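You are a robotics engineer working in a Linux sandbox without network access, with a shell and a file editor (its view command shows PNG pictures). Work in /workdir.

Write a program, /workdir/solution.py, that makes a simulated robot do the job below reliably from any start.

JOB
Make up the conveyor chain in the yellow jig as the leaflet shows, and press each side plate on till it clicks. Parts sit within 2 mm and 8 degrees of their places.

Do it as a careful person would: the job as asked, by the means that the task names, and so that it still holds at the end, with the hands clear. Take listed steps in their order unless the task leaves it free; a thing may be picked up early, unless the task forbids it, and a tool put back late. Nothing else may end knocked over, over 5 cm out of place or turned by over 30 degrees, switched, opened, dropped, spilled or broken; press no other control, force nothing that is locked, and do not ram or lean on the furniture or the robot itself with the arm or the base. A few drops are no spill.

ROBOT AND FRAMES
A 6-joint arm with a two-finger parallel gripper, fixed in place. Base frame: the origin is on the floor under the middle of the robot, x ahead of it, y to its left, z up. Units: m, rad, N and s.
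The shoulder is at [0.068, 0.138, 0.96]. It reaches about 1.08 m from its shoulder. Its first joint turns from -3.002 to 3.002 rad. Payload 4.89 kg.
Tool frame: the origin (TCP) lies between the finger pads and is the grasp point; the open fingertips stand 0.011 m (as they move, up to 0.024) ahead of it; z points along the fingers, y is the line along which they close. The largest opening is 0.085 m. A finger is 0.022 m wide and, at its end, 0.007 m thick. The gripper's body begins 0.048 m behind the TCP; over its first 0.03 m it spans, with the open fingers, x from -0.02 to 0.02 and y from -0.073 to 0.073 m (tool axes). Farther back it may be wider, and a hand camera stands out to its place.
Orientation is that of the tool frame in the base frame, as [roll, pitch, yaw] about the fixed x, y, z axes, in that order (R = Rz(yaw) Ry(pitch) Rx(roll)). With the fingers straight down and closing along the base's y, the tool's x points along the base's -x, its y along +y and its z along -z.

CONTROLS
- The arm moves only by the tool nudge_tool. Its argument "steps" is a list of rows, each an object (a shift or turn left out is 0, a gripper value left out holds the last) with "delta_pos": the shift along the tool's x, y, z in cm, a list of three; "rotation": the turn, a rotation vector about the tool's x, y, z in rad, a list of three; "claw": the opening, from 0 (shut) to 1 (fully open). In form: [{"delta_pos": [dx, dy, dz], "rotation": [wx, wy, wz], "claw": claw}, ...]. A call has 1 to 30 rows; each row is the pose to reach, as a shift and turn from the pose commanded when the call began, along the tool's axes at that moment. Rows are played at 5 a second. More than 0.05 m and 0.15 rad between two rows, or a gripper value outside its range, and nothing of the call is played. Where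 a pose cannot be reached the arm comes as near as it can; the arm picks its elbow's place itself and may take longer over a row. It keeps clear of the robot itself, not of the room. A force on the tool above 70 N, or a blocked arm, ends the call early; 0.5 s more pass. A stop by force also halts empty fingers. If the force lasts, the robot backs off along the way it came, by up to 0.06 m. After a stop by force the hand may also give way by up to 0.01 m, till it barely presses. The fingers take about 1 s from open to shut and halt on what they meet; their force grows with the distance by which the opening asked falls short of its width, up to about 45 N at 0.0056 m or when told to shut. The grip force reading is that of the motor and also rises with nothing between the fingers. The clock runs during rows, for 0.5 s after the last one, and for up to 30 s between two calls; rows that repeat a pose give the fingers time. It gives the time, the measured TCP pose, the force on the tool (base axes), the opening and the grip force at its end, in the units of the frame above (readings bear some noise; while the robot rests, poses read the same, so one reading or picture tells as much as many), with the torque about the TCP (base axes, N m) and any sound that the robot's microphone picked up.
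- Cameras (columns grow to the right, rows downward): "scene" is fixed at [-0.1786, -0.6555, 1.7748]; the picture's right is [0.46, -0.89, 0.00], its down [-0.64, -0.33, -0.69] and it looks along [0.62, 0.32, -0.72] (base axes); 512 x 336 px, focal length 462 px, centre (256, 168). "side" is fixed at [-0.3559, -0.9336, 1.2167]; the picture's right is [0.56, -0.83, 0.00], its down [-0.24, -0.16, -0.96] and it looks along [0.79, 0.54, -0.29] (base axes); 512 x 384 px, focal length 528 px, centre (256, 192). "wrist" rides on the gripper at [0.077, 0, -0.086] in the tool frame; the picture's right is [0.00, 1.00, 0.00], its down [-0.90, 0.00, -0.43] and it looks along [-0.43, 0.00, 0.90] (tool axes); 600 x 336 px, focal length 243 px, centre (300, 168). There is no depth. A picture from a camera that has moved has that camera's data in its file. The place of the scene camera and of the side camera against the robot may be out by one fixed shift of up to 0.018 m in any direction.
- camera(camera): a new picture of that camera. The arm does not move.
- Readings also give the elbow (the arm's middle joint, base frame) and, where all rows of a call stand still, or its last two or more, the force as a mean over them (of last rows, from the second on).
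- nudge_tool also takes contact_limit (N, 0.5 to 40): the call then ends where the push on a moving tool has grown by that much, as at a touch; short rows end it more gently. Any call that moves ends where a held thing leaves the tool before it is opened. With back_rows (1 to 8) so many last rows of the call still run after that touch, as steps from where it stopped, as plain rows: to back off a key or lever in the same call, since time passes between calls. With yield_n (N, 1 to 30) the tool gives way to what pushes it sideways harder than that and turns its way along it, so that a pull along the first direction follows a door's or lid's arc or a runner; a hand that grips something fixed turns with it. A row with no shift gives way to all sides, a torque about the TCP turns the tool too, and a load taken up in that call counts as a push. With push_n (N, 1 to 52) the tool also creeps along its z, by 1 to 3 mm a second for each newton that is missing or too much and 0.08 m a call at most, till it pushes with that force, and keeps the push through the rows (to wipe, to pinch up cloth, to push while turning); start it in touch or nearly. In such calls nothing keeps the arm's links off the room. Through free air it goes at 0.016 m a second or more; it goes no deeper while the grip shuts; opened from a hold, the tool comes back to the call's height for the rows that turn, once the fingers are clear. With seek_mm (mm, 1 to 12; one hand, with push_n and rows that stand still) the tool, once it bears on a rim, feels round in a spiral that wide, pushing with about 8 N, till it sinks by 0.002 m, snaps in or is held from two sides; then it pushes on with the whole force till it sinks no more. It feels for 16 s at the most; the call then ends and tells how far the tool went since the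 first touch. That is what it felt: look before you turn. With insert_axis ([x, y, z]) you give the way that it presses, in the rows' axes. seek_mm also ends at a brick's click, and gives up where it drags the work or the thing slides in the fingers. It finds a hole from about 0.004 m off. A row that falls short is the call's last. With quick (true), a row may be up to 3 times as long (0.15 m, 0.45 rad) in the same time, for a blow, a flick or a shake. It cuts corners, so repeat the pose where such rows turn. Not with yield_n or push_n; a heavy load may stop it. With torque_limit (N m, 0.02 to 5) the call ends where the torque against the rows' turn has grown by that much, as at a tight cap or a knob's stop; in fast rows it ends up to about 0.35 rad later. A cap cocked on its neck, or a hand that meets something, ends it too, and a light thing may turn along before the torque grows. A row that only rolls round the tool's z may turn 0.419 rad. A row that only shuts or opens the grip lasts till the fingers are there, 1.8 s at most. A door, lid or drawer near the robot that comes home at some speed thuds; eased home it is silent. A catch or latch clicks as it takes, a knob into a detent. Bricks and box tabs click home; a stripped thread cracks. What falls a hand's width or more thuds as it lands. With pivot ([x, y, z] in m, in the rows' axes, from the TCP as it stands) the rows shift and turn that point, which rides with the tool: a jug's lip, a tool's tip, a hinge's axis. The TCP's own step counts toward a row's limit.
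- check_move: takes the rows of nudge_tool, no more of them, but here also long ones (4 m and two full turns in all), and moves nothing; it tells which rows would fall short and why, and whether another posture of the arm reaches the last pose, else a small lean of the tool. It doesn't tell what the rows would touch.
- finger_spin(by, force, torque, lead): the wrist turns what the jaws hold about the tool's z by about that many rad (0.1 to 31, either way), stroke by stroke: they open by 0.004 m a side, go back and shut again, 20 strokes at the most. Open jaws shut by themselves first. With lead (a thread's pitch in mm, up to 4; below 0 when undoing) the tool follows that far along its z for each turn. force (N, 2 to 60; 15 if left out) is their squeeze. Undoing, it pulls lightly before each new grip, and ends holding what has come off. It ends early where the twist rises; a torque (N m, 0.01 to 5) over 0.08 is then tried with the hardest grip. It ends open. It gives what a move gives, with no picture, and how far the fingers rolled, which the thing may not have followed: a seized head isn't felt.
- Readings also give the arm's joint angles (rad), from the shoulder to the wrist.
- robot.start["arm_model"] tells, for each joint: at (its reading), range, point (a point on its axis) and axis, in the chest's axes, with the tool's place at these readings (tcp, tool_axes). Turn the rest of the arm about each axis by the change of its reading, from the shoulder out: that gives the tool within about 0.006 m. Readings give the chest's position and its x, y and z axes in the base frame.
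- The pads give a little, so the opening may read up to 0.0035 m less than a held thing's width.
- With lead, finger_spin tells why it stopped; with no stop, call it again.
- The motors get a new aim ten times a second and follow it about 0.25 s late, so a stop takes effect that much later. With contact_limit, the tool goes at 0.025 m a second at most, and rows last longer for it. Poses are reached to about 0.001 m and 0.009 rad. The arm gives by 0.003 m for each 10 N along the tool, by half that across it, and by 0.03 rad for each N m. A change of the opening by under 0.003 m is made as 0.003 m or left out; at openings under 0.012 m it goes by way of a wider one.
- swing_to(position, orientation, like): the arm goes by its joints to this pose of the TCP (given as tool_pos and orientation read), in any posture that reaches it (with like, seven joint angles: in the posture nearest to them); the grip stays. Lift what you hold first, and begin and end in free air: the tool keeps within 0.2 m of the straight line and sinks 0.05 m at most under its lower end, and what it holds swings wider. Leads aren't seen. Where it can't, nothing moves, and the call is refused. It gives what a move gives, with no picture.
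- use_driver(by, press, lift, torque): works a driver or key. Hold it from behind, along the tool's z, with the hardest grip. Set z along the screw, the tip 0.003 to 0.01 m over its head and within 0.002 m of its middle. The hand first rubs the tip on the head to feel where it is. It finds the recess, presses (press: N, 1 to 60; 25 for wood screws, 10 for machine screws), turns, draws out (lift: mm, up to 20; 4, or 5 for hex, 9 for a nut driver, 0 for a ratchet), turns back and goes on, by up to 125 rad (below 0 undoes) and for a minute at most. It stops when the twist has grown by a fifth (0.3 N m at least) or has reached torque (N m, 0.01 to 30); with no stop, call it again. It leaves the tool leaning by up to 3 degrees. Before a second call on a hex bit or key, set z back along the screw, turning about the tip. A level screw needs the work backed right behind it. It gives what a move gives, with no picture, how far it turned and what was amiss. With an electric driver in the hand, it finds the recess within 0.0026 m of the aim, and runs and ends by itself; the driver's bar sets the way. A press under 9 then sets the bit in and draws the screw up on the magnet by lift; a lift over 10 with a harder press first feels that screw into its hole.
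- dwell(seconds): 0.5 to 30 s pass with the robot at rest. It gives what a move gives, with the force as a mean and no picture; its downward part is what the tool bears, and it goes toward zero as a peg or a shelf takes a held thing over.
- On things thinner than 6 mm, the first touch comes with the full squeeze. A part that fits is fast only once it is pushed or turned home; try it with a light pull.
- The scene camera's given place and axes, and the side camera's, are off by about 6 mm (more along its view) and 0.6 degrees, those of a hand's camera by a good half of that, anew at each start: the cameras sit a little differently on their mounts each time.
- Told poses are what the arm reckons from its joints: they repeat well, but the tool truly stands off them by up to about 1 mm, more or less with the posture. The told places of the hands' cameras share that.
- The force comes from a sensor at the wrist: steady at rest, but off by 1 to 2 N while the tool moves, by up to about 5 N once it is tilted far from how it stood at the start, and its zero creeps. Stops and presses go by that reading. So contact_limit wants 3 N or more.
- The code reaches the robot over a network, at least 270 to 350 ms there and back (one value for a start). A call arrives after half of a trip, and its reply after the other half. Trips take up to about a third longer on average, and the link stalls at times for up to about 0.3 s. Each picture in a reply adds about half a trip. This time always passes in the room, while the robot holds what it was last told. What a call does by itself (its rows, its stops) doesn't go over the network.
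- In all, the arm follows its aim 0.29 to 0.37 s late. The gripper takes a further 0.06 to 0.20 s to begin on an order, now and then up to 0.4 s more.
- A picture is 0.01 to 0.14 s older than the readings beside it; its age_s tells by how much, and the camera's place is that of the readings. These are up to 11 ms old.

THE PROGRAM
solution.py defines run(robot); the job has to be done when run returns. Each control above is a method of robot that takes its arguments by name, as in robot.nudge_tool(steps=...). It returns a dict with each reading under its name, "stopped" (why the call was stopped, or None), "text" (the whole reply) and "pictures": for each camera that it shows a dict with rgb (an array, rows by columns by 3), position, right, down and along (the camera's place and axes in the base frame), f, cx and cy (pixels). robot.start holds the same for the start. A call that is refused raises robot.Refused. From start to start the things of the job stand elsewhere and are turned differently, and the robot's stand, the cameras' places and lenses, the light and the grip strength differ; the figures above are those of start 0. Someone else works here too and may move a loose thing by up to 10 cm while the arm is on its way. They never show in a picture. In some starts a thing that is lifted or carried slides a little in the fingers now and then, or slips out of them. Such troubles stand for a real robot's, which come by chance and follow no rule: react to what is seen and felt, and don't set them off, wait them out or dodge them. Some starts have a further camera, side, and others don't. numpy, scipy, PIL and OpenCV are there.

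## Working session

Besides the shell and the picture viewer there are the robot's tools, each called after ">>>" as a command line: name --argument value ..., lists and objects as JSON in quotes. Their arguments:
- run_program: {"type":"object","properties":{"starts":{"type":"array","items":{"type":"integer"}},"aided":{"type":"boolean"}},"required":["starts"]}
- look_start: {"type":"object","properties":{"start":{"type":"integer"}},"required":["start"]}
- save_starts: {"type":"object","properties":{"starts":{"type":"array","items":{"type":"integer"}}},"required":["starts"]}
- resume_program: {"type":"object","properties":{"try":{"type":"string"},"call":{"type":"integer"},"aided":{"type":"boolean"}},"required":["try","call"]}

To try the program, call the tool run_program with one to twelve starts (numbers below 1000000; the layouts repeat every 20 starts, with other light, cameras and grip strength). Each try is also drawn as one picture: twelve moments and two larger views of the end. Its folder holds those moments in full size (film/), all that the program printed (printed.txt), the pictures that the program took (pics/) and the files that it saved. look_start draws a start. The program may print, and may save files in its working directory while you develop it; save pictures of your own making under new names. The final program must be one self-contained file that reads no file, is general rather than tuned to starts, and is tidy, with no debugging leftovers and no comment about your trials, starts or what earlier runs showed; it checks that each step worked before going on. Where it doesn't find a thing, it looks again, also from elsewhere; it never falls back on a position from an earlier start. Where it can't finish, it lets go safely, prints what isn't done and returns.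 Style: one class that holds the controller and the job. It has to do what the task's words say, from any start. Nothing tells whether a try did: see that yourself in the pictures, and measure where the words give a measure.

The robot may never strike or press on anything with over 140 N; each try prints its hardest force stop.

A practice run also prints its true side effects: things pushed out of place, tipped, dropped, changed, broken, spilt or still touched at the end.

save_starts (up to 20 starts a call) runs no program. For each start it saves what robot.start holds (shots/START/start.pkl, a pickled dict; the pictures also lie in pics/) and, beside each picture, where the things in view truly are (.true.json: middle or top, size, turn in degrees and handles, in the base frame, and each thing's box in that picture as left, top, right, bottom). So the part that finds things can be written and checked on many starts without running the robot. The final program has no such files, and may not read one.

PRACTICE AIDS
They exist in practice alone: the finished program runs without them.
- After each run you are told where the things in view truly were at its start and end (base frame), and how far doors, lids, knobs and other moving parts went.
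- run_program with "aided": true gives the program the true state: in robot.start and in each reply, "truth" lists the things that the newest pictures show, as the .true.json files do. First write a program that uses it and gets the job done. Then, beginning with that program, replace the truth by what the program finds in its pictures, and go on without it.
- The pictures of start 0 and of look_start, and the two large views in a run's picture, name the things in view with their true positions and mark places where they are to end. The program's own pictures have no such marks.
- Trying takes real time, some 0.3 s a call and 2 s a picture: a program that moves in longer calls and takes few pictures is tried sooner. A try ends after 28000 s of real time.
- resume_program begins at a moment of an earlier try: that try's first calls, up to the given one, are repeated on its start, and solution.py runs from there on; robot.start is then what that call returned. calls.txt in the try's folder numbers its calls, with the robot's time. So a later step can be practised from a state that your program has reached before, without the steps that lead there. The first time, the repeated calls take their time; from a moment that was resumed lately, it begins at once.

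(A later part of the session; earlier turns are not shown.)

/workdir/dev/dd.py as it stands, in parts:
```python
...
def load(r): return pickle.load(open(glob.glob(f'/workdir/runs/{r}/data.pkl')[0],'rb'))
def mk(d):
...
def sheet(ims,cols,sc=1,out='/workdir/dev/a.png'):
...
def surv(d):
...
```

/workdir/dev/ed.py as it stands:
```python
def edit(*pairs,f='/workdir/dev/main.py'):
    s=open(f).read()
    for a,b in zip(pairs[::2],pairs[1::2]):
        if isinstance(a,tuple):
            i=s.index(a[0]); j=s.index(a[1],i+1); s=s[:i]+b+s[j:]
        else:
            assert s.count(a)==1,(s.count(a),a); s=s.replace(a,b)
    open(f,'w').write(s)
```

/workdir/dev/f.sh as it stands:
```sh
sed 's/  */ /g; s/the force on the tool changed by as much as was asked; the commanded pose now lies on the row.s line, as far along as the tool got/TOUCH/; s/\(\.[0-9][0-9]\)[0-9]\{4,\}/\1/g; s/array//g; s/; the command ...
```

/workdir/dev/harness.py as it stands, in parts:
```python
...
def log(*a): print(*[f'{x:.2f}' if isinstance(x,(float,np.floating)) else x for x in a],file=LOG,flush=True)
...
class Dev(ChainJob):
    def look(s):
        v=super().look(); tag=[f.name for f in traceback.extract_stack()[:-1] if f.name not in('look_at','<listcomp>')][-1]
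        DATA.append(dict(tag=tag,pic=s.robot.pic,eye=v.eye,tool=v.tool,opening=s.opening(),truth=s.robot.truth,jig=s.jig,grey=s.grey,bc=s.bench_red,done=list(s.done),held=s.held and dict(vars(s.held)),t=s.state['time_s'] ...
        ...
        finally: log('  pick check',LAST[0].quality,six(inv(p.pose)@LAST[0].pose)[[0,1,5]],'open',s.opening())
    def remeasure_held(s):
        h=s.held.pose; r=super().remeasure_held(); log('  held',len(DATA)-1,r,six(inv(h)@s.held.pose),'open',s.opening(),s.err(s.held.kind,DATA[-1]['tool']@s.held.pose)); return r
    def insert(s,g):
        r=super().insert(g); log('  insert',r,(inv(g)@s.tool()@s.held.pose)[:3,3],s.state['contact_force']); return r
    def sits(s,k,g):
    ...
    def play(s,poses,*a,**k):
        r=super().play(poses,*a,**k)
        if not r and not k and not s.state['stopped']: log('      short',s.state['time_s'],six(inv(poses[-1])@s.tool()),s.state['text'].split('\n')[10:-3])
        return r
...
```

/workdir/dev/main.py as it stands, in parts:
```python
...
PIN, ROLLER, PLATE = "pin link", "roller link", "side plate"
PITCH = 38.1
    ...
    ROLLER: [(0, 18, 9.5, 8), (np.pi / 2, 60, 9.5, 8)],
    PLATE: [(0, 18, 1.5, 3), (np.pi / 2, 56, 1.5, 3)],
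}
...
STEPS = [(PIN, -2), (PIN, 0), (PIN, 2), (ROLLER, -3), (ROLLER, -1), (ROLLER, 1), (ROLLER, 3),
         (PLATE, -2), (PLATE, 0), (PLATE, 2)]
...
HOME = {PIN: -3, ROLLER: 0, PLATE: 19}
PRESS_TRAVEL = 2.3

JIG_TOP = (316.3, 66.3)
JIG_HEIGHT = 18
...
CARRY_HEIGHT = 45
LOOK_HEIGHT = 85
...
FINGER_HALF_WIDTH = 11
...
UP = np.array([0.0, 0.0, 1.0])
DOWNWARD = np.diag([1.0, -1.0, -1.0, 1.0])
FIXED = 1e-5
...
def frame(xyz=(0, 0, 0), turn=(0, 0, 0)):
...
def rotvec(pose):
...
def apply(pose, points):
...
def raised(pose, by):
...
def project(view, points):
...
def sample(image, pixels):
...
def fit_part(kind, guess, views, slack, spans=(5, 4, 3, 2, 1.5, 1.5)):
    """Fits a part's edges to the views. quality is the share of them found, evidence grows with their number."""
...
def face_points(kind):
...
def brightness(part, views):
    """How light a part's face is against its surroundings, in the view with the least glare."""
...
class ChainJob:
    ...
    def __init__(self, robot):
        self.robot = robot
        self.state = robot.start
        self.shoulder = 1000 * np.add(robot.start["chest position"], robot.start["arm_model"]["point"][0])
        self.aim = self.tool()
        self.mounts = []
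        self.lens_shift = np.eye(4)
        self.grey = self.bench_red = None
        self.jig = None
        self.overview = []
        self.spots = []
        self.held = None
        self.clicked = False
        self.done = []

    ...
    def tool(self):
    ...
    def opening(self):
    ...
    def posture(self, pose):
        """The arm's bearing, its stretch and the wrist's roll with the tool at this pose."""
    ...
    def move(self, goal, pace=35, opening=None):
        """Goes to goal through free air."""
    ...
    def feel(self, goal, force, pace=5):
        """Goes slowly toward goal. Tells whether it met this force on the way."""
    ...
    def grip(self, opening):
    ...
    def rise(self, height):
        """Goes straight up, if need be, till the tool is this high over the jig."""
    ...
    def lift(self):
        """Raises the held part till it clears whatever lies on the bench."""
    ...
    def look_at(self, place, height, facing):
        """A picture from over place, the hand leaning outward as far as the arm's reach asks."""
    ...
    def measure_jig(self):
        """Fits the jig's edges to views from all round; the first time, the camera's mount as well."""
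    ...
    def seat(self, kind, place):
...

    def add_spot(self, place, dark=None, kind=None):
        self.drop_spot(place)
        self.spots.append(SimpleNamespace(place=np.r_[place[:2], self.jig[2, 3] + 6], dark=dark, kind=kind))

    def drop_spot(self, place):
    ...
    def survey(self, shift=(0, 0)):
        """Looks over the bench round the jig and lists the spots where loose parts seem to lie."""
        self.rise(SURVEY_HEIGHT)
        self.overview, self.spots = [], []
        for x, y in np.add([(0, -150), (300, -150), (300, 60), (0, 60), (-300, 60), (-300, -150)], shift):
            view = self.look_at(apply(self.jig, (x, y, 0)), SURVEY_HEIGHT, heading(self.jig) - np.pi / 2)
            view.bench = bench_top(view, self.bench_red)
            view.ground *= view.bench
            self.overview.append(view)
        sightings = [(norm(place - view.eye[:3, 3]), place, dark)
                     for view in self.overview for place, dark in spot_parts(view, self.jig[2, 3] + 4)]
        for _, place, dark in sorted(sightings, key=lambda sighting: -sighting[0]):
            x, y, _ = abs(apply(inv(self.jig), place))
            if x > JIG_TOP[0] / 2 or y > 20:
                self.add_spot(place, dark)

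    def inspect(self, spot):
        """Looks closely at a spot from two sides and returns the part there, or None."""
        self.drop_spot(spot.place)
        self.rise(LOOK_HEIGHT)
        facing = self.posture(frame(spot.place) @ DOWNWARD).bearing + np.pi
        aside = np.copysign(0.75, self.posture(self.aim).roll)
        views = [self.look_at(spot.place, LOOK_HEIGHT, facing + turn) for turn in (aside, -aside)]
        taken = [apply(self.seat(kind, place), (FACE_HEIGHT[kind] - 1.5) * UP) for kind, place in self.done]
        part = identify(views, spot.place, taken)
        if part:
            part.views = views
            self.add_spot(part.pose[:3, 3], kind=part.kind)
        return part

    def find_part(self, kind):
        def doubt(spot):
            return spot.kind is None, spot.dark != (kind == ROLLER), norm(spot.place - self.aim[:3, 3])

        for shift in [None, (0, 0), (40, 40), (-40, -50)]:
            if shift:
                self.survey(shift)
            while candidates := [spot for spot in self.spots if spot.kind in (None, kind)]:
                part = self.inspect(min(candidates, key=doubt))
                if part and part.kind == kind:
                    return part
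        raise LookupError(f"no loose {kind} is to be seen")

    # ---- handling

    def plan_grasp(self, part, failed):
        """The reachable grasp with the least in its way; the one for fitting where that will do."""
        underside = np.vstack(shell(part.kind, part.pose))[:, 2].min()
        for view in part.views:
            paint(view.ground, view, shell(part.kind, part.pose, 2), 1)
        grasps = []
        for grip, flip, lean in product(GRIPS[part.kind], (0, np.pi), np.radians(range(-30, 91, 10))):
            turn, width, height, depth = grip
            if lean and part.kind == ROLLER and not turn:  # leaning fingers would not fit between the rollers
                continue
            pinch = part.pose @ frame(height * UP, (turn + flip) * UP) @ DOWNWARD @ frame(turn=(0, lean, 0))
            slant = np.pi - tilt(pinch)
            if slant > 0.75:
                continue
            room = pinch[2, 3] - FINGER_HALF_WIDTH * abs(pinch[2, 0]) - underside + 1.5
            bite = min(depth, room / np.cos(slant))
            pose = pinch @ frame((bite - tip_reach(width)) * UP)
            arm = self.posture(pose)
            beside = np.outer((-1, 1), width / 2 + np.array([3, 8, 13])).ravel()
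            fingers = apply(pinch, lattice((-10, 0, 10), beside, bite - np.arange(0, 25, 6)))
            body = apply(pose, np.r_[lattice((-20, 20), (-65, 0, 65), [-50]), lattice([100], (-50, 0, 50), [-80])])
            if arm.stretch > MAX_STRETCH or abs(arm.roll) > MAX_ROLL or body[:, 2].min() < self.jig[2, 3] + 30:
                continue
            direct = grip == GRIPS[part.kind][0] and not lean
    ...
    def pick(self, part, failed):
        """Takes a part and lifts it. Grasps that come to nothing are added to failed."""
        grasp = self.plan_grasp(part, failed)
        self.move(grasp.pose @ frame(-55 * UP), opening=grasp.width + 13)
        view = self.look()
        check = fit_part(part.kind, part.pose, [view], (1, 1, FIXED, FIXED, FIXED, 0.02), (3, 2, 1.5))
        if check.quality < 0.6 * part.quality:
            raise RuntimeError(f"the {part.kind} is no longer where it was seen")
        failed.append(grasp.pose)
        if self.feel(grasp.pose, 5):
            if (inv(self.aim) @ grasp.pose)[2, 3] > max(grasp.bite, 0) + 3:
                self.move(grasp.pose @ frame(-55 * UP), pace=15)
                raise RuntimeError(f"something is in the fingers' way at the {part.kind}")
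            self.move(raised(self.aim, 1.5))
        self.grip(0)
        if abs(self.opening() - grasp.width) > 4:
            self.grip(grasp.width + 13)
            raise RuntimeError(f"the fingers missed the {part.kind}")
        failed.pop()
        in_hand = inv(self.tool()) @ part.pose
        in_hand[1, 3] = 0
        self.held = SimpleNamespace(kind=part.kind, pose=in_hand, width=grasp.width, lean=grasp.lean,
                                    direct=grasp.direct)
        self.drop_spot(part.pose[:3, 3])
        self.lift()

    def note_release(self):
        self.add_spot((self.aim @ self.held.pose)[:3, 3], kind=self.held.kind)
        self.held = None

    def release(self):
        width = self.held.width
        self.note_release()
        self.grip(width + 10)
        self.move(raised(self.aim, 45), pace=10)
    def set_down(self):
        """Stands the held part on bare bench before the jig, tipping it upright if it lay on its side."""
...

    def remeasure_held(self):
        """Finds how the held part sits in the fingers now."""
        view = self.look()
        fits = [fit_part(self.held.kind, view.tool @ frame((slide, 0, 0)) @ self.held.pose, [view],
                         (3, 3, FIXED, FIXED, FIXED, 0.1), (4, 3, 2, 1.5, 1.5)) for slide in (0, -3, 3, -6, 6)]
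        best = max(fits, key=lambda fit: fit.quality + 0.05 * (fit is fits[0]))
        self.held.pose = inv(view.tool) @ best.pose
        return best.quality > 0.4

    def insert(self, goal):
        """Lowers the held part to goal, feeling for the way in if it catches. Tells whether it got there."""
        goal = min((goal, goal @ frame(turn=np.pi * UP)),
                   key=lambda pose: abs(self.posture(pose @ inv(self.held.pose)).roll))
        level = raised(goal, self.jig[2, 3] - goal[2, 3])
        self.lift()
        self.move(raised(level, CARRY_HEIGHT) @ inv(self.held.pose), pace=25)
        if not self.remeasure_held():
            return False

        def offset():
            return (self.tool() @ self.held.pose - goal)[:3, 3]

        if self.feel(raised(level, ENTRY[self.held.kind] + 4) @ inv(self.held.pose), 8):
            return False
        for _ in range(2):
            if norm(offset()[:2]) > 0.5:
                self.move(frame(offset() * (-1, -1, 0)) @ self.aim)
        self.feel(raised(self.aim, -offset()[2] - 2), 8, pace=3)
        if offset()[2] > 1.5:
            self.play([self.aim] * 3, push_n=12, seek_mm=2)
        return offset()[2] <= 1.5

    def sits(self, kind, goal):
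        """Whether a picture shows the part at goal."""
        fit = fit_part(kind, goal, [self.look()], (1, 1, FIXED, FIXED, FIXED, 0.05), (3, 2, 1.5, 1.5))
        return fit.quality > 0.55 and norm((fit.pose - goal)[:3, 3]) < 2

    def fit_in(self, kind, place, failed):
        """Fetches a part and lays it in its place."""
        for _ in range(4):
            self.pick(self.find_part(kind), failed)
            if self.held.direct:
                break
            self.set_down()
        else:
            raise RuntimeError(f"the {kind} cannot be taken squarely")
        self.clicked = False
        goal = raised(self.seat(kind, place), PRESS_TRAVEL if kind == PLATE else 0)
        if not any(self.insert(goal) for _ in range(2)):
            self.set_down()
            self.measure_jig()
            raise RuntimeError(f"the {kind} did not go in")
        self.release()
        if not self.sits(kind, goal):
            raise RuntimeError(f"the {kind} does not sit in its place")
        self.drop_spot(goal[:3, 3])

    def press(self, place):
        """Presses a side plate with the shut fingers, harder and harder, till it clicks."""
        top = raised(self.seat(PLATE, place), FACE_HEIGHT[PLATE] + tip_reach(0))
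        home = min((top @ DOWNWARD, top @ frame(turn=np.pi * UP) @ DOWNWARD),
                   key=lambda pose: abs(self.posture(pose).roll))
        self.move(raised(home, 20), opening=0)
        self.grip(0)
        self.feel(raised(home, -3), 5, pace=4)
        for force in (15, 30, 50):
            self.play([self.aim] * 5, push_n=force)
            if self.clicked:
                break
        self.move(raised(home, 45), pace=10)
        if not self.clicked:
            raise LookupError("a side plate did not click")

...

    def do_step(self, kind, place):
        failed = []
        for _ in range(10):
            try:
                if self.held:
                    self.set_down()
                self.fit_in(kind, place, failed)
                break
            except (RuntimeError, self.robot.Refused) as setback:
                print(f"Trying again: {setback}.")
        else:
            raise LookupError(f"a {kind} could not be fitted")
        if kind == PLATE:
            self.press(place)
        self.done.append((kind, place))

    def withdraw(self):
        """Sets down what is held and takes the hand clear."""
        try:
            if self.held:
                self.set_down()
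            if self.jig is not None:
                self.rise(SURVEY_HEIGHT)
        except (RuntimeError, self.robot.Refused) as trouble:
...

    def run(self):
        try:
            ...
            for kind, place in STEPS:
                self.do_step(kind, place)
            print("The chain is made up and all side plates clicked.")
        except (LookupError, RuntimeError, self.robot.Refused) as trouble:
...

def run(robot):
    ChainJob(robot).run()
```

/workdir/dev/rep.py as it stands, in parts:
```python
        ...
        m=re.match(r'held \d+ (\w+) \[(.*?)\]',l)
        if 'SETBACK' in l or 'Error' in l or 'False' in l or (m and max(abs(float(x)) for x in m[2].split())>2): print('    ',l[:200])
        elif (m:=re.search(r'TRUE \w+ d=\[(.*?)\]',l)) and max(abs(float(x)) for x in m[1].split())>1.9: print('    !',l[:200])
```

```bash
cd /workdir && cp dev/main.py dev/main_v1.py; S="sh dev/f.sh"; grep -n -B9 -A1 "insert False" runs/011_start34/dbg.txt | $S | grep -v "grasp cost\|STEP" | cut -c1-190 | sed 's/stopped in row//'; grep -A5 "slipped" runs/011_start34/dbg.txt | $S | cut -c1-190; echo; grep -A3 -B1 "held 19" runs/011_start40/dbg.txt | $S | cut -c1-190;  grep -B4 -A20 "held 85" runs/011_start40/dbg.txt | $S | cut -c1-190| sed 's/stopped in row//'; grep survey runs/011_start40/dbg.txt; echo; grep -B5 -A5 "missed" runs/011_start44/dbg.txt | $S | cut -c1-220; grep -B3 survey runs/011_start44/dbg.txt | $S | tail -4 | cut -c1-220
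```

```text
26- insert True [0.17 0.19 0.6 ] [-1.2, 0.0, 5.5]
27- sits 36 True 0.73 [ 0.05 0.41 -0. 0. 0. 0.06] TRUE pin d=[1.49 1.18 0.25] yaw-0.1 tilt0
29- inspect 38 [ 128. -142.] roller link [ 133.1 -138.9 -18.5 -0. -0. 107.6] q 0.71 ev 36.92 br 0.46 TRUE rol d=[-0.3 -1.03 1.71] yaw0.3 tilt0
31- pick check 0.72 [0.18 0.15 0.27] open 18.00
32- held 40 True [-1.45 -0.2 -0. -0. 0. -0.24] open 17.60 TRUE rol d=[-0.03 -0.71 -1.45] yaw0.2 tilt1
33- call 204.60 {'contact_limit': 8}  8: the force on None [1.0, -2.5, 0.4] 
34- call 208.00 {'push_n': 12, 'seek_mm': 2}  3: it sank and None [-0.1, -0.3, 0.5] ['the tool went since the first touch: [-0.0004, -0.0008, -0.0144]', 'stopped in row 3: it s
35: insert False [1.03 0.28 1.83] [-0.1, -0.3, 0.5]
36- held 41 True [-0.03 0.13 -0. -0. 0. -0.22] open 17.60 TRUE rol d=[ 0.4 -1.11 -1.48] yaw-0.0 tilt0
37- call 216.60 {'contact_limit': 8}  9: the force on None [0.5, -0.5, -1.6] 
38- call 225.60 {'push_n': 12, 'seek_mm': 2}  3: it sank and None [-0.6, 0.8, 0.2] ['the tool went since the first touch: [0.0006, -0.0005, 0.0]', 'stopped in row 3: it sank an
39: insert False [1.86 0.08 1.72] [-0.6, 0.8, 0.2]
40- SETDOWN
--
97- call 511.40 {}  3: the held thi None [-0.6, 0.4, -0.4] 
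98- pick check 0.91 [-0.09 0.2 -0.05] open 0.00
99- SETBACK RuntimeError('the side plate slipped out of the fingers')
100- inspect 86 [ 258. -122.] side plate [ 258.3 -121.7 6.6 -0. 0. -176.2] q 0.92 ev 43.68 br 1.34 TRUE sid d=[-0.99 -0.26 0.64] yaw0.2 tilt0
102- pick check 0.90 [-0.05 0.06 -0.1 ] open 18.00
103- held 88 True [ 0.84 0.03 -0. 0. -0. -0.16] open 18.00 TRUE sid d=[-1.83 -0.51 -0.77] yaw0.0 tilt0
104- call 539.00 {'contact_limit': 8}  5: the force on None [-0.7, 0.3, -0.6] 
105- call 547.90 {'push_n': 12, 'seek_mm': 2}  3: it sank and None [-0.3, -1.2, 0.6] ['the tool went since the first touch: [-0.0006, 0.0019, 0.0003]', 'stopped in row 3: it sa
106: insert False [-1.93 0.95 1.81] [-0.3, -1.2, 0.6]
107- held 89 True [-0.12 0.02 -0. 0. -0. -0.13] open 18.00 TRUE sid d=[-2.29 -0.14 -0.76] yaw0.0 tilt0
 SETBACK RuntimeError('the side plate slipped out of the fingers')
 inspect 86 [ 258. -122.] side plate [ 258.3 -121.7 6.6 -0. 0. -176.2] q 0.92 ev 43.68 br 1.34 TRUE sid d=[-0.99 -0.26 0.64] yaw0.2 tilt0
 grasp cost 0.15 w 18 lean 0.00 bite 3 roll -0.88 stretch 407.64
 pick check 0.90 [-0.05 0.06 -0.1 ] open 18.00
 held 88 True [ 0.84 0.03 -0. 0. -0. -0.16] open 18.00 TRUE sid d=[-1.83 -0.51 -0.77] yaw0.0 tilt0
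 call 539.00 {'contact_limit': 8} stopped in row 5: the force on None [-0.7, 0.3, -0.6] 

 pick check 0.76 [ 0.09 -0.04 -0.04] open 44.10
 held 19 True [ 0.07 -0.28 0. -0. 0. 4.95] open 44.10 TRUE pin d=[-0.35 0.26 -0.15] yaw0.0 tilt0
 insert True [ 0.57 0.28 -0.09] [0.0, 0.5, 3.6]
 sits 20 True 0.78 [ 0.59 0.3 0. -0. -0. 0.3 ] TRUE pin d=[ 0.67 0.17 -0.35] yaw-0.0 tilt0
STEP pin link 0 82.90
STEP side plate -2 433.80
 inspect 83 [247. -27.] side plate [ 249.9 -30.1 6.7 -0. -0. -180. ] q 0.89 ev 40.57 br 1.20 TRUE sid d=[-0.49 0.33 -0.02] yaw-0.0 tilt0
 grasp cost 0.40 w 18 lean 0.00 bite 3 roll -1.42 stretch 518.87
 pick check 0.95 [ 0.22 -0.11 -0.01] open 18.10
 held 85 True [ 1.8 0.18 0. 0. -0. 0.12] open 18.10 TRUE sid d=[-2.23 0.33 -2.4 ] yaw-0.2 tilt0
 call 462.90 {'contact_limit': 8}  5: the force on None [-1.4, -0.4, -1.0] 
 call 470.90 {'push_n': 12, 'seek_mm': 2}  3: it sank and None [-0.1, 0.2, 2.2] ['the tool went since the first touch: [-0.0021, -0.0005, 0.0003]', 'stopped in row 3: it sank a
 insert False [ 2.45 -0.58 2.66] [-0.1, 0.2, 2.2]
 held 86 True [-0.23 -0.07 -0. 0. -0. 0. ] open 18.10 TRUE sid d=[-1.33 -0.05 -2.37] yaw0.2 tilt0
 call 479.50 {'contact_limit': 8}  5: the force on None [0.0, 0.0, 1.0] 
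 call 486.00 {'push_n': 12, 'seek_mm': 2}  3: it sank and None [1.0, 0.9, 1.6] ['the tool went since the first touch: [-0.0021, -0.0007, 0.0003]', 'stopped in row 3: it sank an
 insert False [ 2.53 -0.64 2.57] [1.0, 0.9, 1.6]
 SETDOWN
 call 492.70 {}  21: the held th None [0.7, 0.9, 0.4] 
 SETBACK RuntimeError('the side plate slipped out of the fingers')
 inspect 88 [ 1. -110.] side plate [ 2.5 -107.5 -17.4 0. 0. -172.4] q 0.96 ev 48.21 br 1.42 TRUE sid d=[ 0.33 -0.18 -0. ] yaw0.4 tilt0
 grasp cost 0.42 w 18 lean 0.00 bite 3 roll 1.44 stretch 506.95
 pick check 0.97 [0.09 0.04 0.05] open 18.10
 held 90 True [-0.02 0.09 -0. -0. -0. -0.47] open 18.10 TRUE sid d=[-0.69 -0. -0.19] yaw0.3 tilt0
 insert True [0.01 0.33 0.25] [-0.2, 1.3, 5.2]
 sits 91 True 0.89 [-0.3 0.32 0. -0. 0. -0.17] TRUE sid d=[ 0.67 0.17 -0.65] yaw-0.0 tilt0
 call 526.60 {'contact_limit': 5}  6: the force on None [0.0, 0.9, 1.5] 
 call 528.60 {'push_n': 15} None None [-2.4, 0.6, 16.5] 
 call 530.50 {'push_n': 30} None snap [-3.1, 2.5, 29.7] 
 short 532.40 [ 0.32 0.47 16.49 -0.02 0.11 -0.15] []
survey 9 [(247, -112, ''), (-250, -111, ''), (247, 57, ''), (-321, -154, 'd'), (-271, 57, ''), (-363, 5, 'd'), (247, -29, ''), (344, 16, 'd'), (-261, -28, '')]
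survey 5 [(-243, -112, ''), (248, -112, ''), (247, 57, ''), (247, -29, ''), (-261, -28, '')]
survey 6 [(-258, -29, ''), (246, -26, ''), (414, -48, 'd'), (247, -112, ''), (247, 56, ''), (-251, -113, '')]

 sits 36 True 0.76 [-0.1 -0.15 -0. -0. -0. -0.1 ] TRUE pin d=[ 0.41 -0.52 -0.08] yaw-0.1 tilt0
STEP roller link -3 180.70
 inspect 38 [-84. -99.] roller link [ -83.9 -95.7 -18. -0. -0. -148.6] q 0.82 ev 55.97 br 0.45 TRUE rol d=[0.19 0.08 0.92] yaw-0.4 tilt0
 grasp cost 0.11 w 18 lean 0.00 bite 8 roll -0.74 stretch 345.24
 pick check 0.81 [0.26 0.18 0. ] open 30.80
 SETBACK RuntimeError('the fingers missed the roller link')
 inspect 41 [-84. -96.] NONE
 inspect 43 [-362. 35.] roller link [-360.2 34.2 -6.2 -0. -0. 177.4] q 0.80 ev 54.29 br 0.34 TRUE rol d=[0.11 0.42 1.12] yaw-0.5 tilt0
 grasp cost 0.44 w 18 lean 0.00 bite 8 roll 1.29 stretch 544.90
 pick check 0.77 [ 0.35 0.1 -0.11] open 18.10
 held 45 True [ 0.09 -0.21 0. 0. -0. -0.07] open 18.10 TRUE rol d=[ 0.63 -0.02 0.96] yaw-0.1 tilt0
 insert True [ 0.32 0.64 -0.13] [-0.4, 0.1, 2.2]
 sits 56 True 0.73 [-0.1 0.7 -0. -0. -0. 0.23] TRUE rol d=[0.33 0.93 0.92] yaw-0.1 tilt0
STEP roller link 3 321.60
survey 7 [(-262, 70, ''), (-164, -93, 'd'), (-272, -99, ''), (252, -105, ''), (243, 63, ''), (247, -23, ''), (-268, -13, '')]
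```

```bash
cd /workdir && cat > dev/h1.py <<'E'
import sys; sys.path.insert(0,'dev')
from dd import *
MID={PIN:15,ROLLER:10,PLATE:1.5}
R={}
for f in sorted(glob.glob('runs/011_*')):
    D=load(f[5:])
    for i,d in enumerate(D):
        if d['tag']!='remeasure_held' or D[i-1]['tag']=='remeasure_held': continue
        v=mk(d); k=d['held']['kind']; P=v.tool@d['held']['pose']
        c=lambda P:apply(P,MID[k]*UP)
        t=min((t for t in d['truth'] if t['name']==k),key=lambda t:norm(np.array(t['centre'])*1000-c(P))); tc=np.array(t['centre'])*1000
        T=v.tool[:3,:3]
        a=fit_part(k,P,[v],(3,3,3,FIXED,FIXED,.1),(4,3,2,1.5,1.5)); b=fit_part(k,P,[v],(3,3,3,.05,.05,.1),(4,3,2,1.5,1.5))
        row=np.r_[(tc-c(P))@T,(c(a.pose)-c(P))@T,a.quality,(c(b.pose)-c(P))@T,np.degrees(rotvec(inv(v.tool)@b.pose@inv(P)@v.tool)),b.quality]
        R.setdefault((k,f[-2:]),[]).append(row)
        if abs(row[2])>1.2: print(f[-2:],i,k,row.round(1))
for k in sorted(R): A=np.array(R[k]); print(k,'true xz',np.median(A,0)[[0,2]].round(1),'fit x',A[:,3].round(1),'z',A[:,5].round(1),'ry',A[:,11].round(0))
D=load('011_start40'); sheet([surv(d) for d in D[10:13]],3)
E
python dev/h1.py
```

```text
34 40 roller link [ 1.5 -0.9  1.9 -0.9 -0.   2.7  0.6 -0.4  0.   1.9 -0.3  1.4  0.3  0.7]
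34 70 roller link [-0.7  0.8 -1.3  0.6  0.  -1.4  0.7 -0.3  0.1 -0.2 -0.1 -1.3  0.2  0.7]
40 85 side plate [-0.4 -0.5  2.4 -0.4  0.1  2.3  0.8  0.1  0.   1.7  0.6  0.6  0.2  0.8]
43 24 pin link [-0.3 -0.5 -1.3 -0.4  0.1 -0.3  0.7 -0.4  0.1 -0.3 -0.1 -0.3 -0.9  0.7]
43 40 roller link [ 0.8  0.  -1.2 -1.5  0.1  1.1  0.7 -0.4 -0.  -0.2  0.7  1.2  0.2  0.7]
44 35 pin link [ 0.5 -0.5 -1.7  0.  -0.2 -0.9  0.7 -0.3 -0.1  0.  -0.3 -1.6 -0.3  0.8]
46 50 roller link [-0.1  0.1  1.8 -0.6 -0.   1.1  0.8 -1.1 -0.2  1.6  1.1 -0.4 -0.4  0.8]
46 55 roller link [-0.5  0.6  1.3 -1.  -0.1  0.9  0.8 -1.2 -0.2  1.2  0.9 -0.2 -0.3  0.8]
48 39 roller link [ 0.4 -0.   1.2 -0.9  0.2  1.2  0.8  0.  -0.   0.1  0.9  1.2  0.4  0.8]
('pin link', '34') true xz [-0.6 -0.1] fit x [ 0.  -0.  -0.2] z [-0.3 -0.2  0.3] ry [-1. -1. -1.]
('pin link', '40') true xz [-0.1 -0.1] fit x [-0.1 -0.2 -0.4] z [-0.3  0.2  0.1] ry [-1. -1. -1.]
('pin link', '41') true xz [0.5 0.1] fit x [1.2 2.  1.7] z [-1.3 -2.6 -2.6] ry [ 0.  0. -1.]
('pin link', '42') true xz [ 0.5 -0.5] fit x [-0.1  0.1 -0.3] z [-0.2  0.7  0.1] ry [-1. -1. -1.]
('pin link', '43') true xz [ 0.2 -1.2] fit x [ 0.  -0.4 -0.3] z [-0.  -0.3  0.3] ry [-1. -0. -0.]
('pin link', '44') true xz [-0.  -0.3] fit x [ 0.6 -0.1  0. ] z [-0.8 -0.  -0.9] ry [-1. -1. -2.]
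('pin link', '46') true xz [-0.1 -0. ] fit x [-0.3 -0.2 -0.1] z [0.2 0.1 0. ] ry [-1. -0. -1.]
('pin link', '48') true xz [-0.3 -0. ] fit x [ 0.2 -0.5  0.1] z [ 0.   0.8 -0.2] ry [-1. -1. -1.]
('roller link', '34') true xz [-0.6 -0.3] fit x [-0.9 -1.   0.5  0.9  0.6] z [ 2.7  0.9 -0.8 -0.8 -1.4] ry [ 1. -2. -1. -1. -1.]
('roller link', '40') true xz [0.2 0.2] fit x [1.  0.8 0.3 0.2] z [-1.3 -1.4 -0.5  0. ] ry [-1. -1. -1. -1.]
('roller link', '41') true xz [0.7 0.5] fit x [ 1.1  1.4  0.5 -1.3] z [-0.8 -1.4 -1.1  1.4] ry [-2. -1. -1.  0.]
('roller link', '42') true xz [-0.6  0.2] fit x [-1.4 -1.  -1.6 -0.7] z [1.3 0.8 1.3 0.9] ry [ 1. -0. -1.  1.]
('roller link', '43') true xz [ 0.3 -0.4] fit x [-1.5 -0.9 -1.5  0.8] z [ 1.1  0.9  1.  -1.3] ry [ 1.  0.  1. -1.]
('roller link', '44') true xz [-0.  -0.2] fit x [ 0.4 -1.1  0.3 -0.9] z [-1.1  0.8 -0.5  1.2] ry [-1. -1. -0. -0.]
('roller link', '46') true xz [0. 1.] fit x [ 0.6  0.9 -0.6 -1. ] z [-1.4 -0.9  1.1  0.9] ry [-2.  0. -0. -0.]
('roller link', '48') true xz [0.4 0.6] fit x [ 0.8 -0.9 -1.2  0.7] z [-0.9  1.2  1.2 -1.2] ry [-1.  1. -1. -1.]
('side plate', '34') true xz [-0.7  0.6] fit x [0.  0.4 0.4] z [-0.2 -1.1  0.5] ry [-1. -1. -0.]
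('side plate', '40') true xz [0.2 0.6] fit x [-0.4  0.  -1.  -0.8] z [2.3 0.  1.1 0.6] ry [ 1. -1.  0. -0.]
('side plate', '41') true xz [0.4 0.5] fit x [0.  1.2 0.9] z [-0.1 -1.2 -1.4] ry [-0. -0. -0.]
('side plate', '42') true xz [-0.1  0.1] fit x [-0.3  0.1  0.3] z [-0.2 -0.3 -0.9] ry [-0. -0. -0.]
('side plate', '43') true xz [-0.4 -0.5] fit x [-0.   0.8 -0.2] z [-0.1 -1.  -0. ] ry [-1. -0. -0.]
('side plate', '44') true xz [ 0.1 -0.2] fit x [ 0.  -0.   0.6] z [-0.  -0.2 -1. ] ry [-0.  0. -0.]
('side plate', '46') true xz [-0.2  0.7] fit x [-0.5 -0.4  0.9] z [ 0.2  0.3 -1.6] ry [ 0.  0. -0.]
('side plate', '48') true xz [0.4 0.1] fit x [-0.2  0.5  0.7] z [ 0.1 -0.4 -1.1] ry [-0.  0.  0.]
```

View /workdir/dev/a.png

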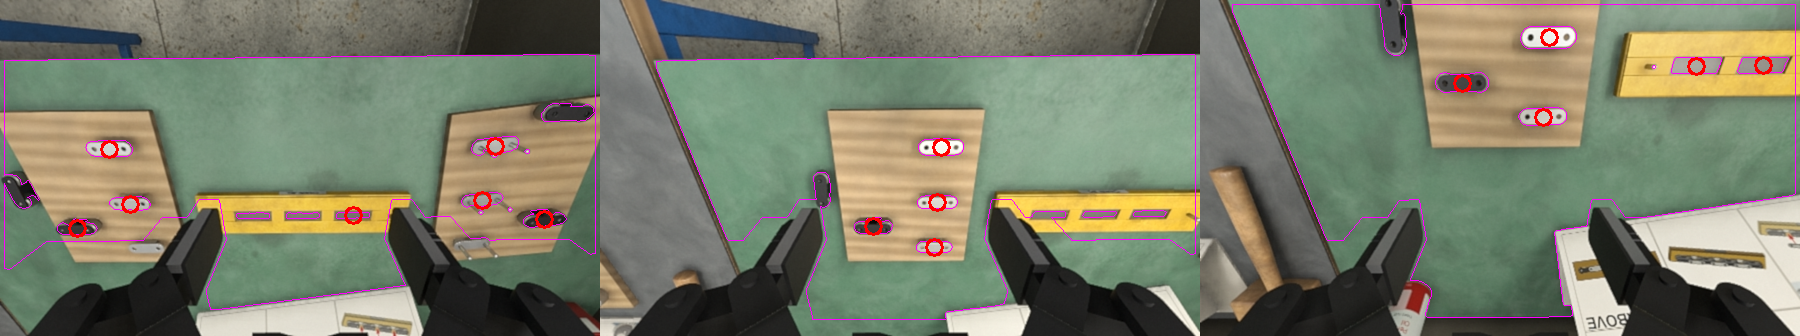

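```bash
cd /workdir && python - <<'E'
import sys; sys.path.insert(0,'dev')
from ed import edit
edit('PLATE: [(0, 18, 1.5, 3), (np.pi / 2, 56, 1.5, 3)]','PLATE: [(0, 18, 1.5, 5), (np.pi / 2, 56, 1.5, 3)]',
'PRESS_TRAVEL = 2.3\n','ENGAGED = {PIN: 1.3, ROLLER: 5, PLATE: 3.5}\nPRESS_TRAVEL = 2.3\n',
'''            room = pinch[2, 3] - FINGER_HALF_WIDTH * abs(pinch[2, 0]) - underside + 1.5
''','''            room = pinch[2, 3] - FINGER_HALF_WIDTH * abs(pinch[2, 0]) - underside + max(1.5, depth - height)
''',
'''        for x, y in np.add([(0, -150), (300, -150), (300, 60), (0, 60), (-300, 60), (-300, -150)], shift):
''','''        stations = [(0, -150), (300, -150), (260, -45), (300, 60), (0, 60), (-300, 60), (-260, -45), (-300, -150)]
        for x, y in np.add([(0, -45)] + stations, shift):
''',
('    def remeasure_held','    def insert('),'''    def remeasure_held(self):
        """Finds how the held part sits in the fingers now. Tells whether the picture shows it."""
        view = self.look()
        kind, expected = self.held.kind, view.tool @ self.held.pose
        fit = fit_part(kind, expected, [view], (3, 3, FIXED, FIXED, FIXED, 0.1))
        slid = max((fit_part(kind, view.tool @ frame(slide) @ self.held.pose, [view], (1, 1, 3, 0.05, 0.05, 0.1))
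                    for slide in [(0, 0, 0), (0, 0, 4), (0, 0, 8), (-4, 0, 0), (4, 0, 0), (-8, 0, 0), (8, 0, 0)]),
                   key=lambda other: other.quality)
        if slid.quality > fit.quality + 0.1 or norm((fit.pose - expected)[:3, 3]) > 1.3:
            fit = slid  # one picture tells depth poorly, so depth is only revised for a part that has moved
        if fit.quality > 0.45:
            self.held.pose = inv(view.tool) @ fit.pose
        return fit.quality > 0.45

''',
'''        if offset()[2] > 1.5:
            self.play([self.aim] * 3, push_n=12, seek_mm=2)
        return offset()[2] <= 1.5
''','''        if offset()[2] > ENGAGED[self.held.kind]:
            down = -self.aim[2, :3]
            self.play([self.aim] * 3, push_n=12, seek_mm=seek, insert_axis=down.tolist())
        return offset()[2] <= ENGAGED[self.held.kind]
''',
'def insert(self, goal):','def insert(self, goal, seek):',
'self.insert(goal) for _ in range(2)','self.insert(goal, seek) for seek in (2, 4)')
edit("def insert(s,g):\n        r=super().insert(g)","def insert(s,g,*a):\n        r=super().insert(g,*a)",
"if not r and not k and not s.state['stopped']:","if not r and not k and not s.state['stopped'] and s.opening()>3:",f='dev/harness.py')
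from dd import *
R={}
for f in sorted(glob.glob('runs/011_*')):
    for d in load(f[5:]):
        if d['tag']!='sits': continue
        v=mk(d); n=len(d['done'])
        for j in range(n,10):
            k,p=STEPS[j]
            if abs(p-STEPS[n][1])>2: continue
            g=d['jig']@frame((p*PITCH,0,HOME[k]+2.3*(k==PLATE))); F=fit_part(k,g,[v],(1,1,FIXED,FIXED,FIXED,.05),(3,2,1.5,1.5))
            if sample(v.clear,project(v,apply(g,face_points(k)))).min()>.9: R.setdefault((k,j==n),[]).append((F.quality,brightness(F,[v]),norm((F.pose-g)[:3,3])))
for k in sorted(R): print(k,len(R[k]),*np.percentile(R[k],[0,50,90,100],axis=0).T)
E
```

```text
('pin link', False) 16 [0.33 0.39 0.41 0.42] [0.74 0.77 0.85 0.86] [0.6  0.89 1.06 1.09]
('pin link', True) 24 [0.73 0.79 0.84 0.87] [1.07 1.18 1.23 1.26] [0.02 0.38 0.69 0.98]
('roller link', False) 56 [0.1  0.26 0.48 0.53] [0.97 1.07 1.19 1.24] [0.07 0.74 1.02 1.4 ]
('roller link', True) 32 [0.63 0.76 0.79 0.8 ] [0.33 0.42 0.67 0.73] [0.07 0.41 0.84 0.88]
('side plate', False) 120 [0.03 0.4  0.52 0.63] [0.5  1.04 1.29 1.61] [0.04 0.45 1.02 1.82]
('side plate', True) 24 [0.86 0.88 0.9  0.91] [1.27 1.41 1.76 2.02] [0.13 0.47 0.93 1.09]
```

```bash
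cd /workdir && python - <<'E'
import sys; sys.path.insert(0,'dev')
from ed import edit
edit(('    def inspect(self','        taken = ['),'''    def look_closely(self, place):
        """Views of a place from two sides."""
        self.rise(LOOK_HEIGHT)
        facing = self.posture(frame(place) @ DOWNWARD).bearing + np.pi
        aside = np.copysign(0.75, self.posture(self.aim).roll)
        return [self.look_at(place, LOOK_HEIGHT, facing + turn) for turn in (aside, -aside)]

    def inspect(self, spot):
        """The loose part at this spot, or None."""
        self.drop_spot(spot.place)
        views = self.look_closely(spot.place)
''',
('    def find_part(self','    # ---- handling'),'''    def find_part(self, kind):
        """Tries the likeliest spots, and surveys anew when they run out or a part has gone from its spot."""
        def doubt(spot):
            emptied = any(norm((spot.place - place)[:2]) < 15 for place in self.emptied)
            return spot.kind is None, spot.dark != (kind == ROLLER), emptied, norm(spot.place - self.aim[:3, 3])

        for shift in [None, (0, 0), (40, 40), (-40, -50), (0, 20)]:
            if shift:
                self.survey(shift)
            while candidates := [spot for spot in self.spots if spot.kind in (None, kind)]:
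                spot = min(candidates, key=doubt)
                part = self.inspect(spot)
                if part and part.kind == kind:
                    return part
                if spot.kind and not part:
                    break
        raise LookupError(f"no loose {kind} is to be seen")

''',
'        self.spots = []\n        self.held','        self.spots = []\n        self.emptied = []\n        self.held',
'''        self.drop_spot(part.pose[:3, 3])
        self.lift()''','''        self.drop_spot(part.pose[:3, 3])
        self.emptied.append(part.pose[:3, 3])
        self.lift()''',
('    def sits(self','    def press('),'''    def sits(self, kind, goal):
        """Whether the hand's camera shows a part of this kind at goal."""
        fit = fit_part(kind, goal, self.look_closely(goal[:3, 3]), (2, 2, 2, 0.02, 0.02, 0.05), (4, 3, 2, 1.5, 1.5))
        off = (fit.pose - goal)[:3, 3]
        return fit.quality > LEAST_QUALITY[kind] and norm(off[:2]) < 2 and off[2] < 2

    def fetch(self, kind, failed):
        """Takes a part squarely, by way of the bench before the jig where it lies awkwardly."""
        for _ in range(4):
            if self.held:
                self.set_down()
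            self.pick(self.find_part(kind), failed)
            if self.held.direct:
                return
        raise RuntimeError(f"the {kind} cannot be taken squarely")

''',
('    def do_step(','    def withdraw('),'''    def lay(self, kind, place):
        """Lays a part in its place, trying till it is seen there."""
        failed, jig_in_doubt = [], False
        self.clicked = False
        for _ in range(12):
            try:
                if jig_in_doubt:
                    self.measure_jig()
                jig_in_doubt = False
                self.fetch(kind, failed)
                entered = any(self.insert(self.berth(kind, place), seek) for seek in (2, 4))
                jig_in_doubt = True
                if not entered:
                    raise RuntimeError(f"the {kind} did not go in")
                self.release()
            except (RuntimeError, self.robot.Refused) as setback:
                print(f"Setback: {setback}.")
            if self.held:
                self.set_down()
            if self.sits(kind, self.berth(kind, place)):
                self.drop_spot(self.seat(kind, place)[:3, 3])
                return
        raise LookupError(f"a {kind} could not be laid in its place")

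''',
'''                self.do_step(kind, place)
''','''                self.lay(kind, place)
                if kind == PLATE:
                    self.press(place)
                self.done.append((kind, place))
''',
'''    def add_spot(''','''    def berth(self, kind, place):
        """Where a part rests once it is laid in; a side plate stays proud of its seat till it is pressed."""
        return raised(self.seat(kind, place), PRESS_TRAVEL if kind == PLATE else 0)

    def add_spot(''',
'PRESS_TRAVEL = 2.3\n','LEAST_QUALITY = {PIN: 0.57, ROLLER: 0.53, PLATE: 0.68}\nPRESS_TRAVEL = 2.3\n',
'''        self.lift()
        self.move(raised(pose, JIG_HEIGHT + CARRY_HEIGHT + 10), pace=25)
        self.feel(raised(pose, -4), 4)
        self.release()
''','''        try:
            self.lift()
            self.move(raised(pose, JIG_HEIGHT + CARRY_HEIGHT + 10), pace=25)
            self.feel(raised(pose, -4), 4)
            self.release()
        except RuntimeError as setback:
            if self.held:
                raise
            print(f"Setback: {setback}.")
''')
edit(("    def do_step(s","def run(robot)"),'''    def lay(s,k,p):
        log('STEP',k,p,s.state['time_s']); s.goal=s.seat(k,p); s.fresh=True; super().lay(k,p)
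    def fetch(s,k,f):
        super().fetch(k,f)
        if DROP and s.fresh:
            s.fresh=False; rng=np.random.default_rng(int(s.state['time_s']*10))
            if rng.random()>DROP: return
            u=rng.choice([rng.uniform(0,.06),rng.uniform(0,1),rng.uniform(.75,1)]); P=s.aim.copy(); P[:2,3]+=u*(s.goal-P)[:2,3]
            if TOPPLE and k!=PLATE:
                c=P@s.held.pose; P=c@frame((0,0,10),(rng.choice([-.6,.6]),0,0))@inv(c)@P
            s.move(P,pace=25); log('  DROP',u); s.note_release(); s.grip(85); raise RuntimeError('test drop')
_print=print
def print(x):
    log('  SETBACK' if 'Setback' in x else 'END',x)
    if 'test drop' not in x: _print(x.replace('Setback: the ','')[:60])
DROP=TOPPLE=0
''',"not in('look_at','<listcomp>')","not in('look_at','<listcomp>','look_closely')",f='dev/harness.py')
E
sed -i "s/sits \\\\d+ \\\\w+ (/sits \\\\d+ True (/; s/or 'False' in l or/or ('False' in l and not (l.startswith('sits') and float(l.split()[3])<.5)) or 'Stopped' in l or/; s/if 'SETBACK' in l or/if ('SETBACK' in l and 'test drop' not in l) or/" dev/rep.py
(cat dev/main.py dev/harness.py; echo "DROP=1") > solution.py
```

```text
(no output)
```

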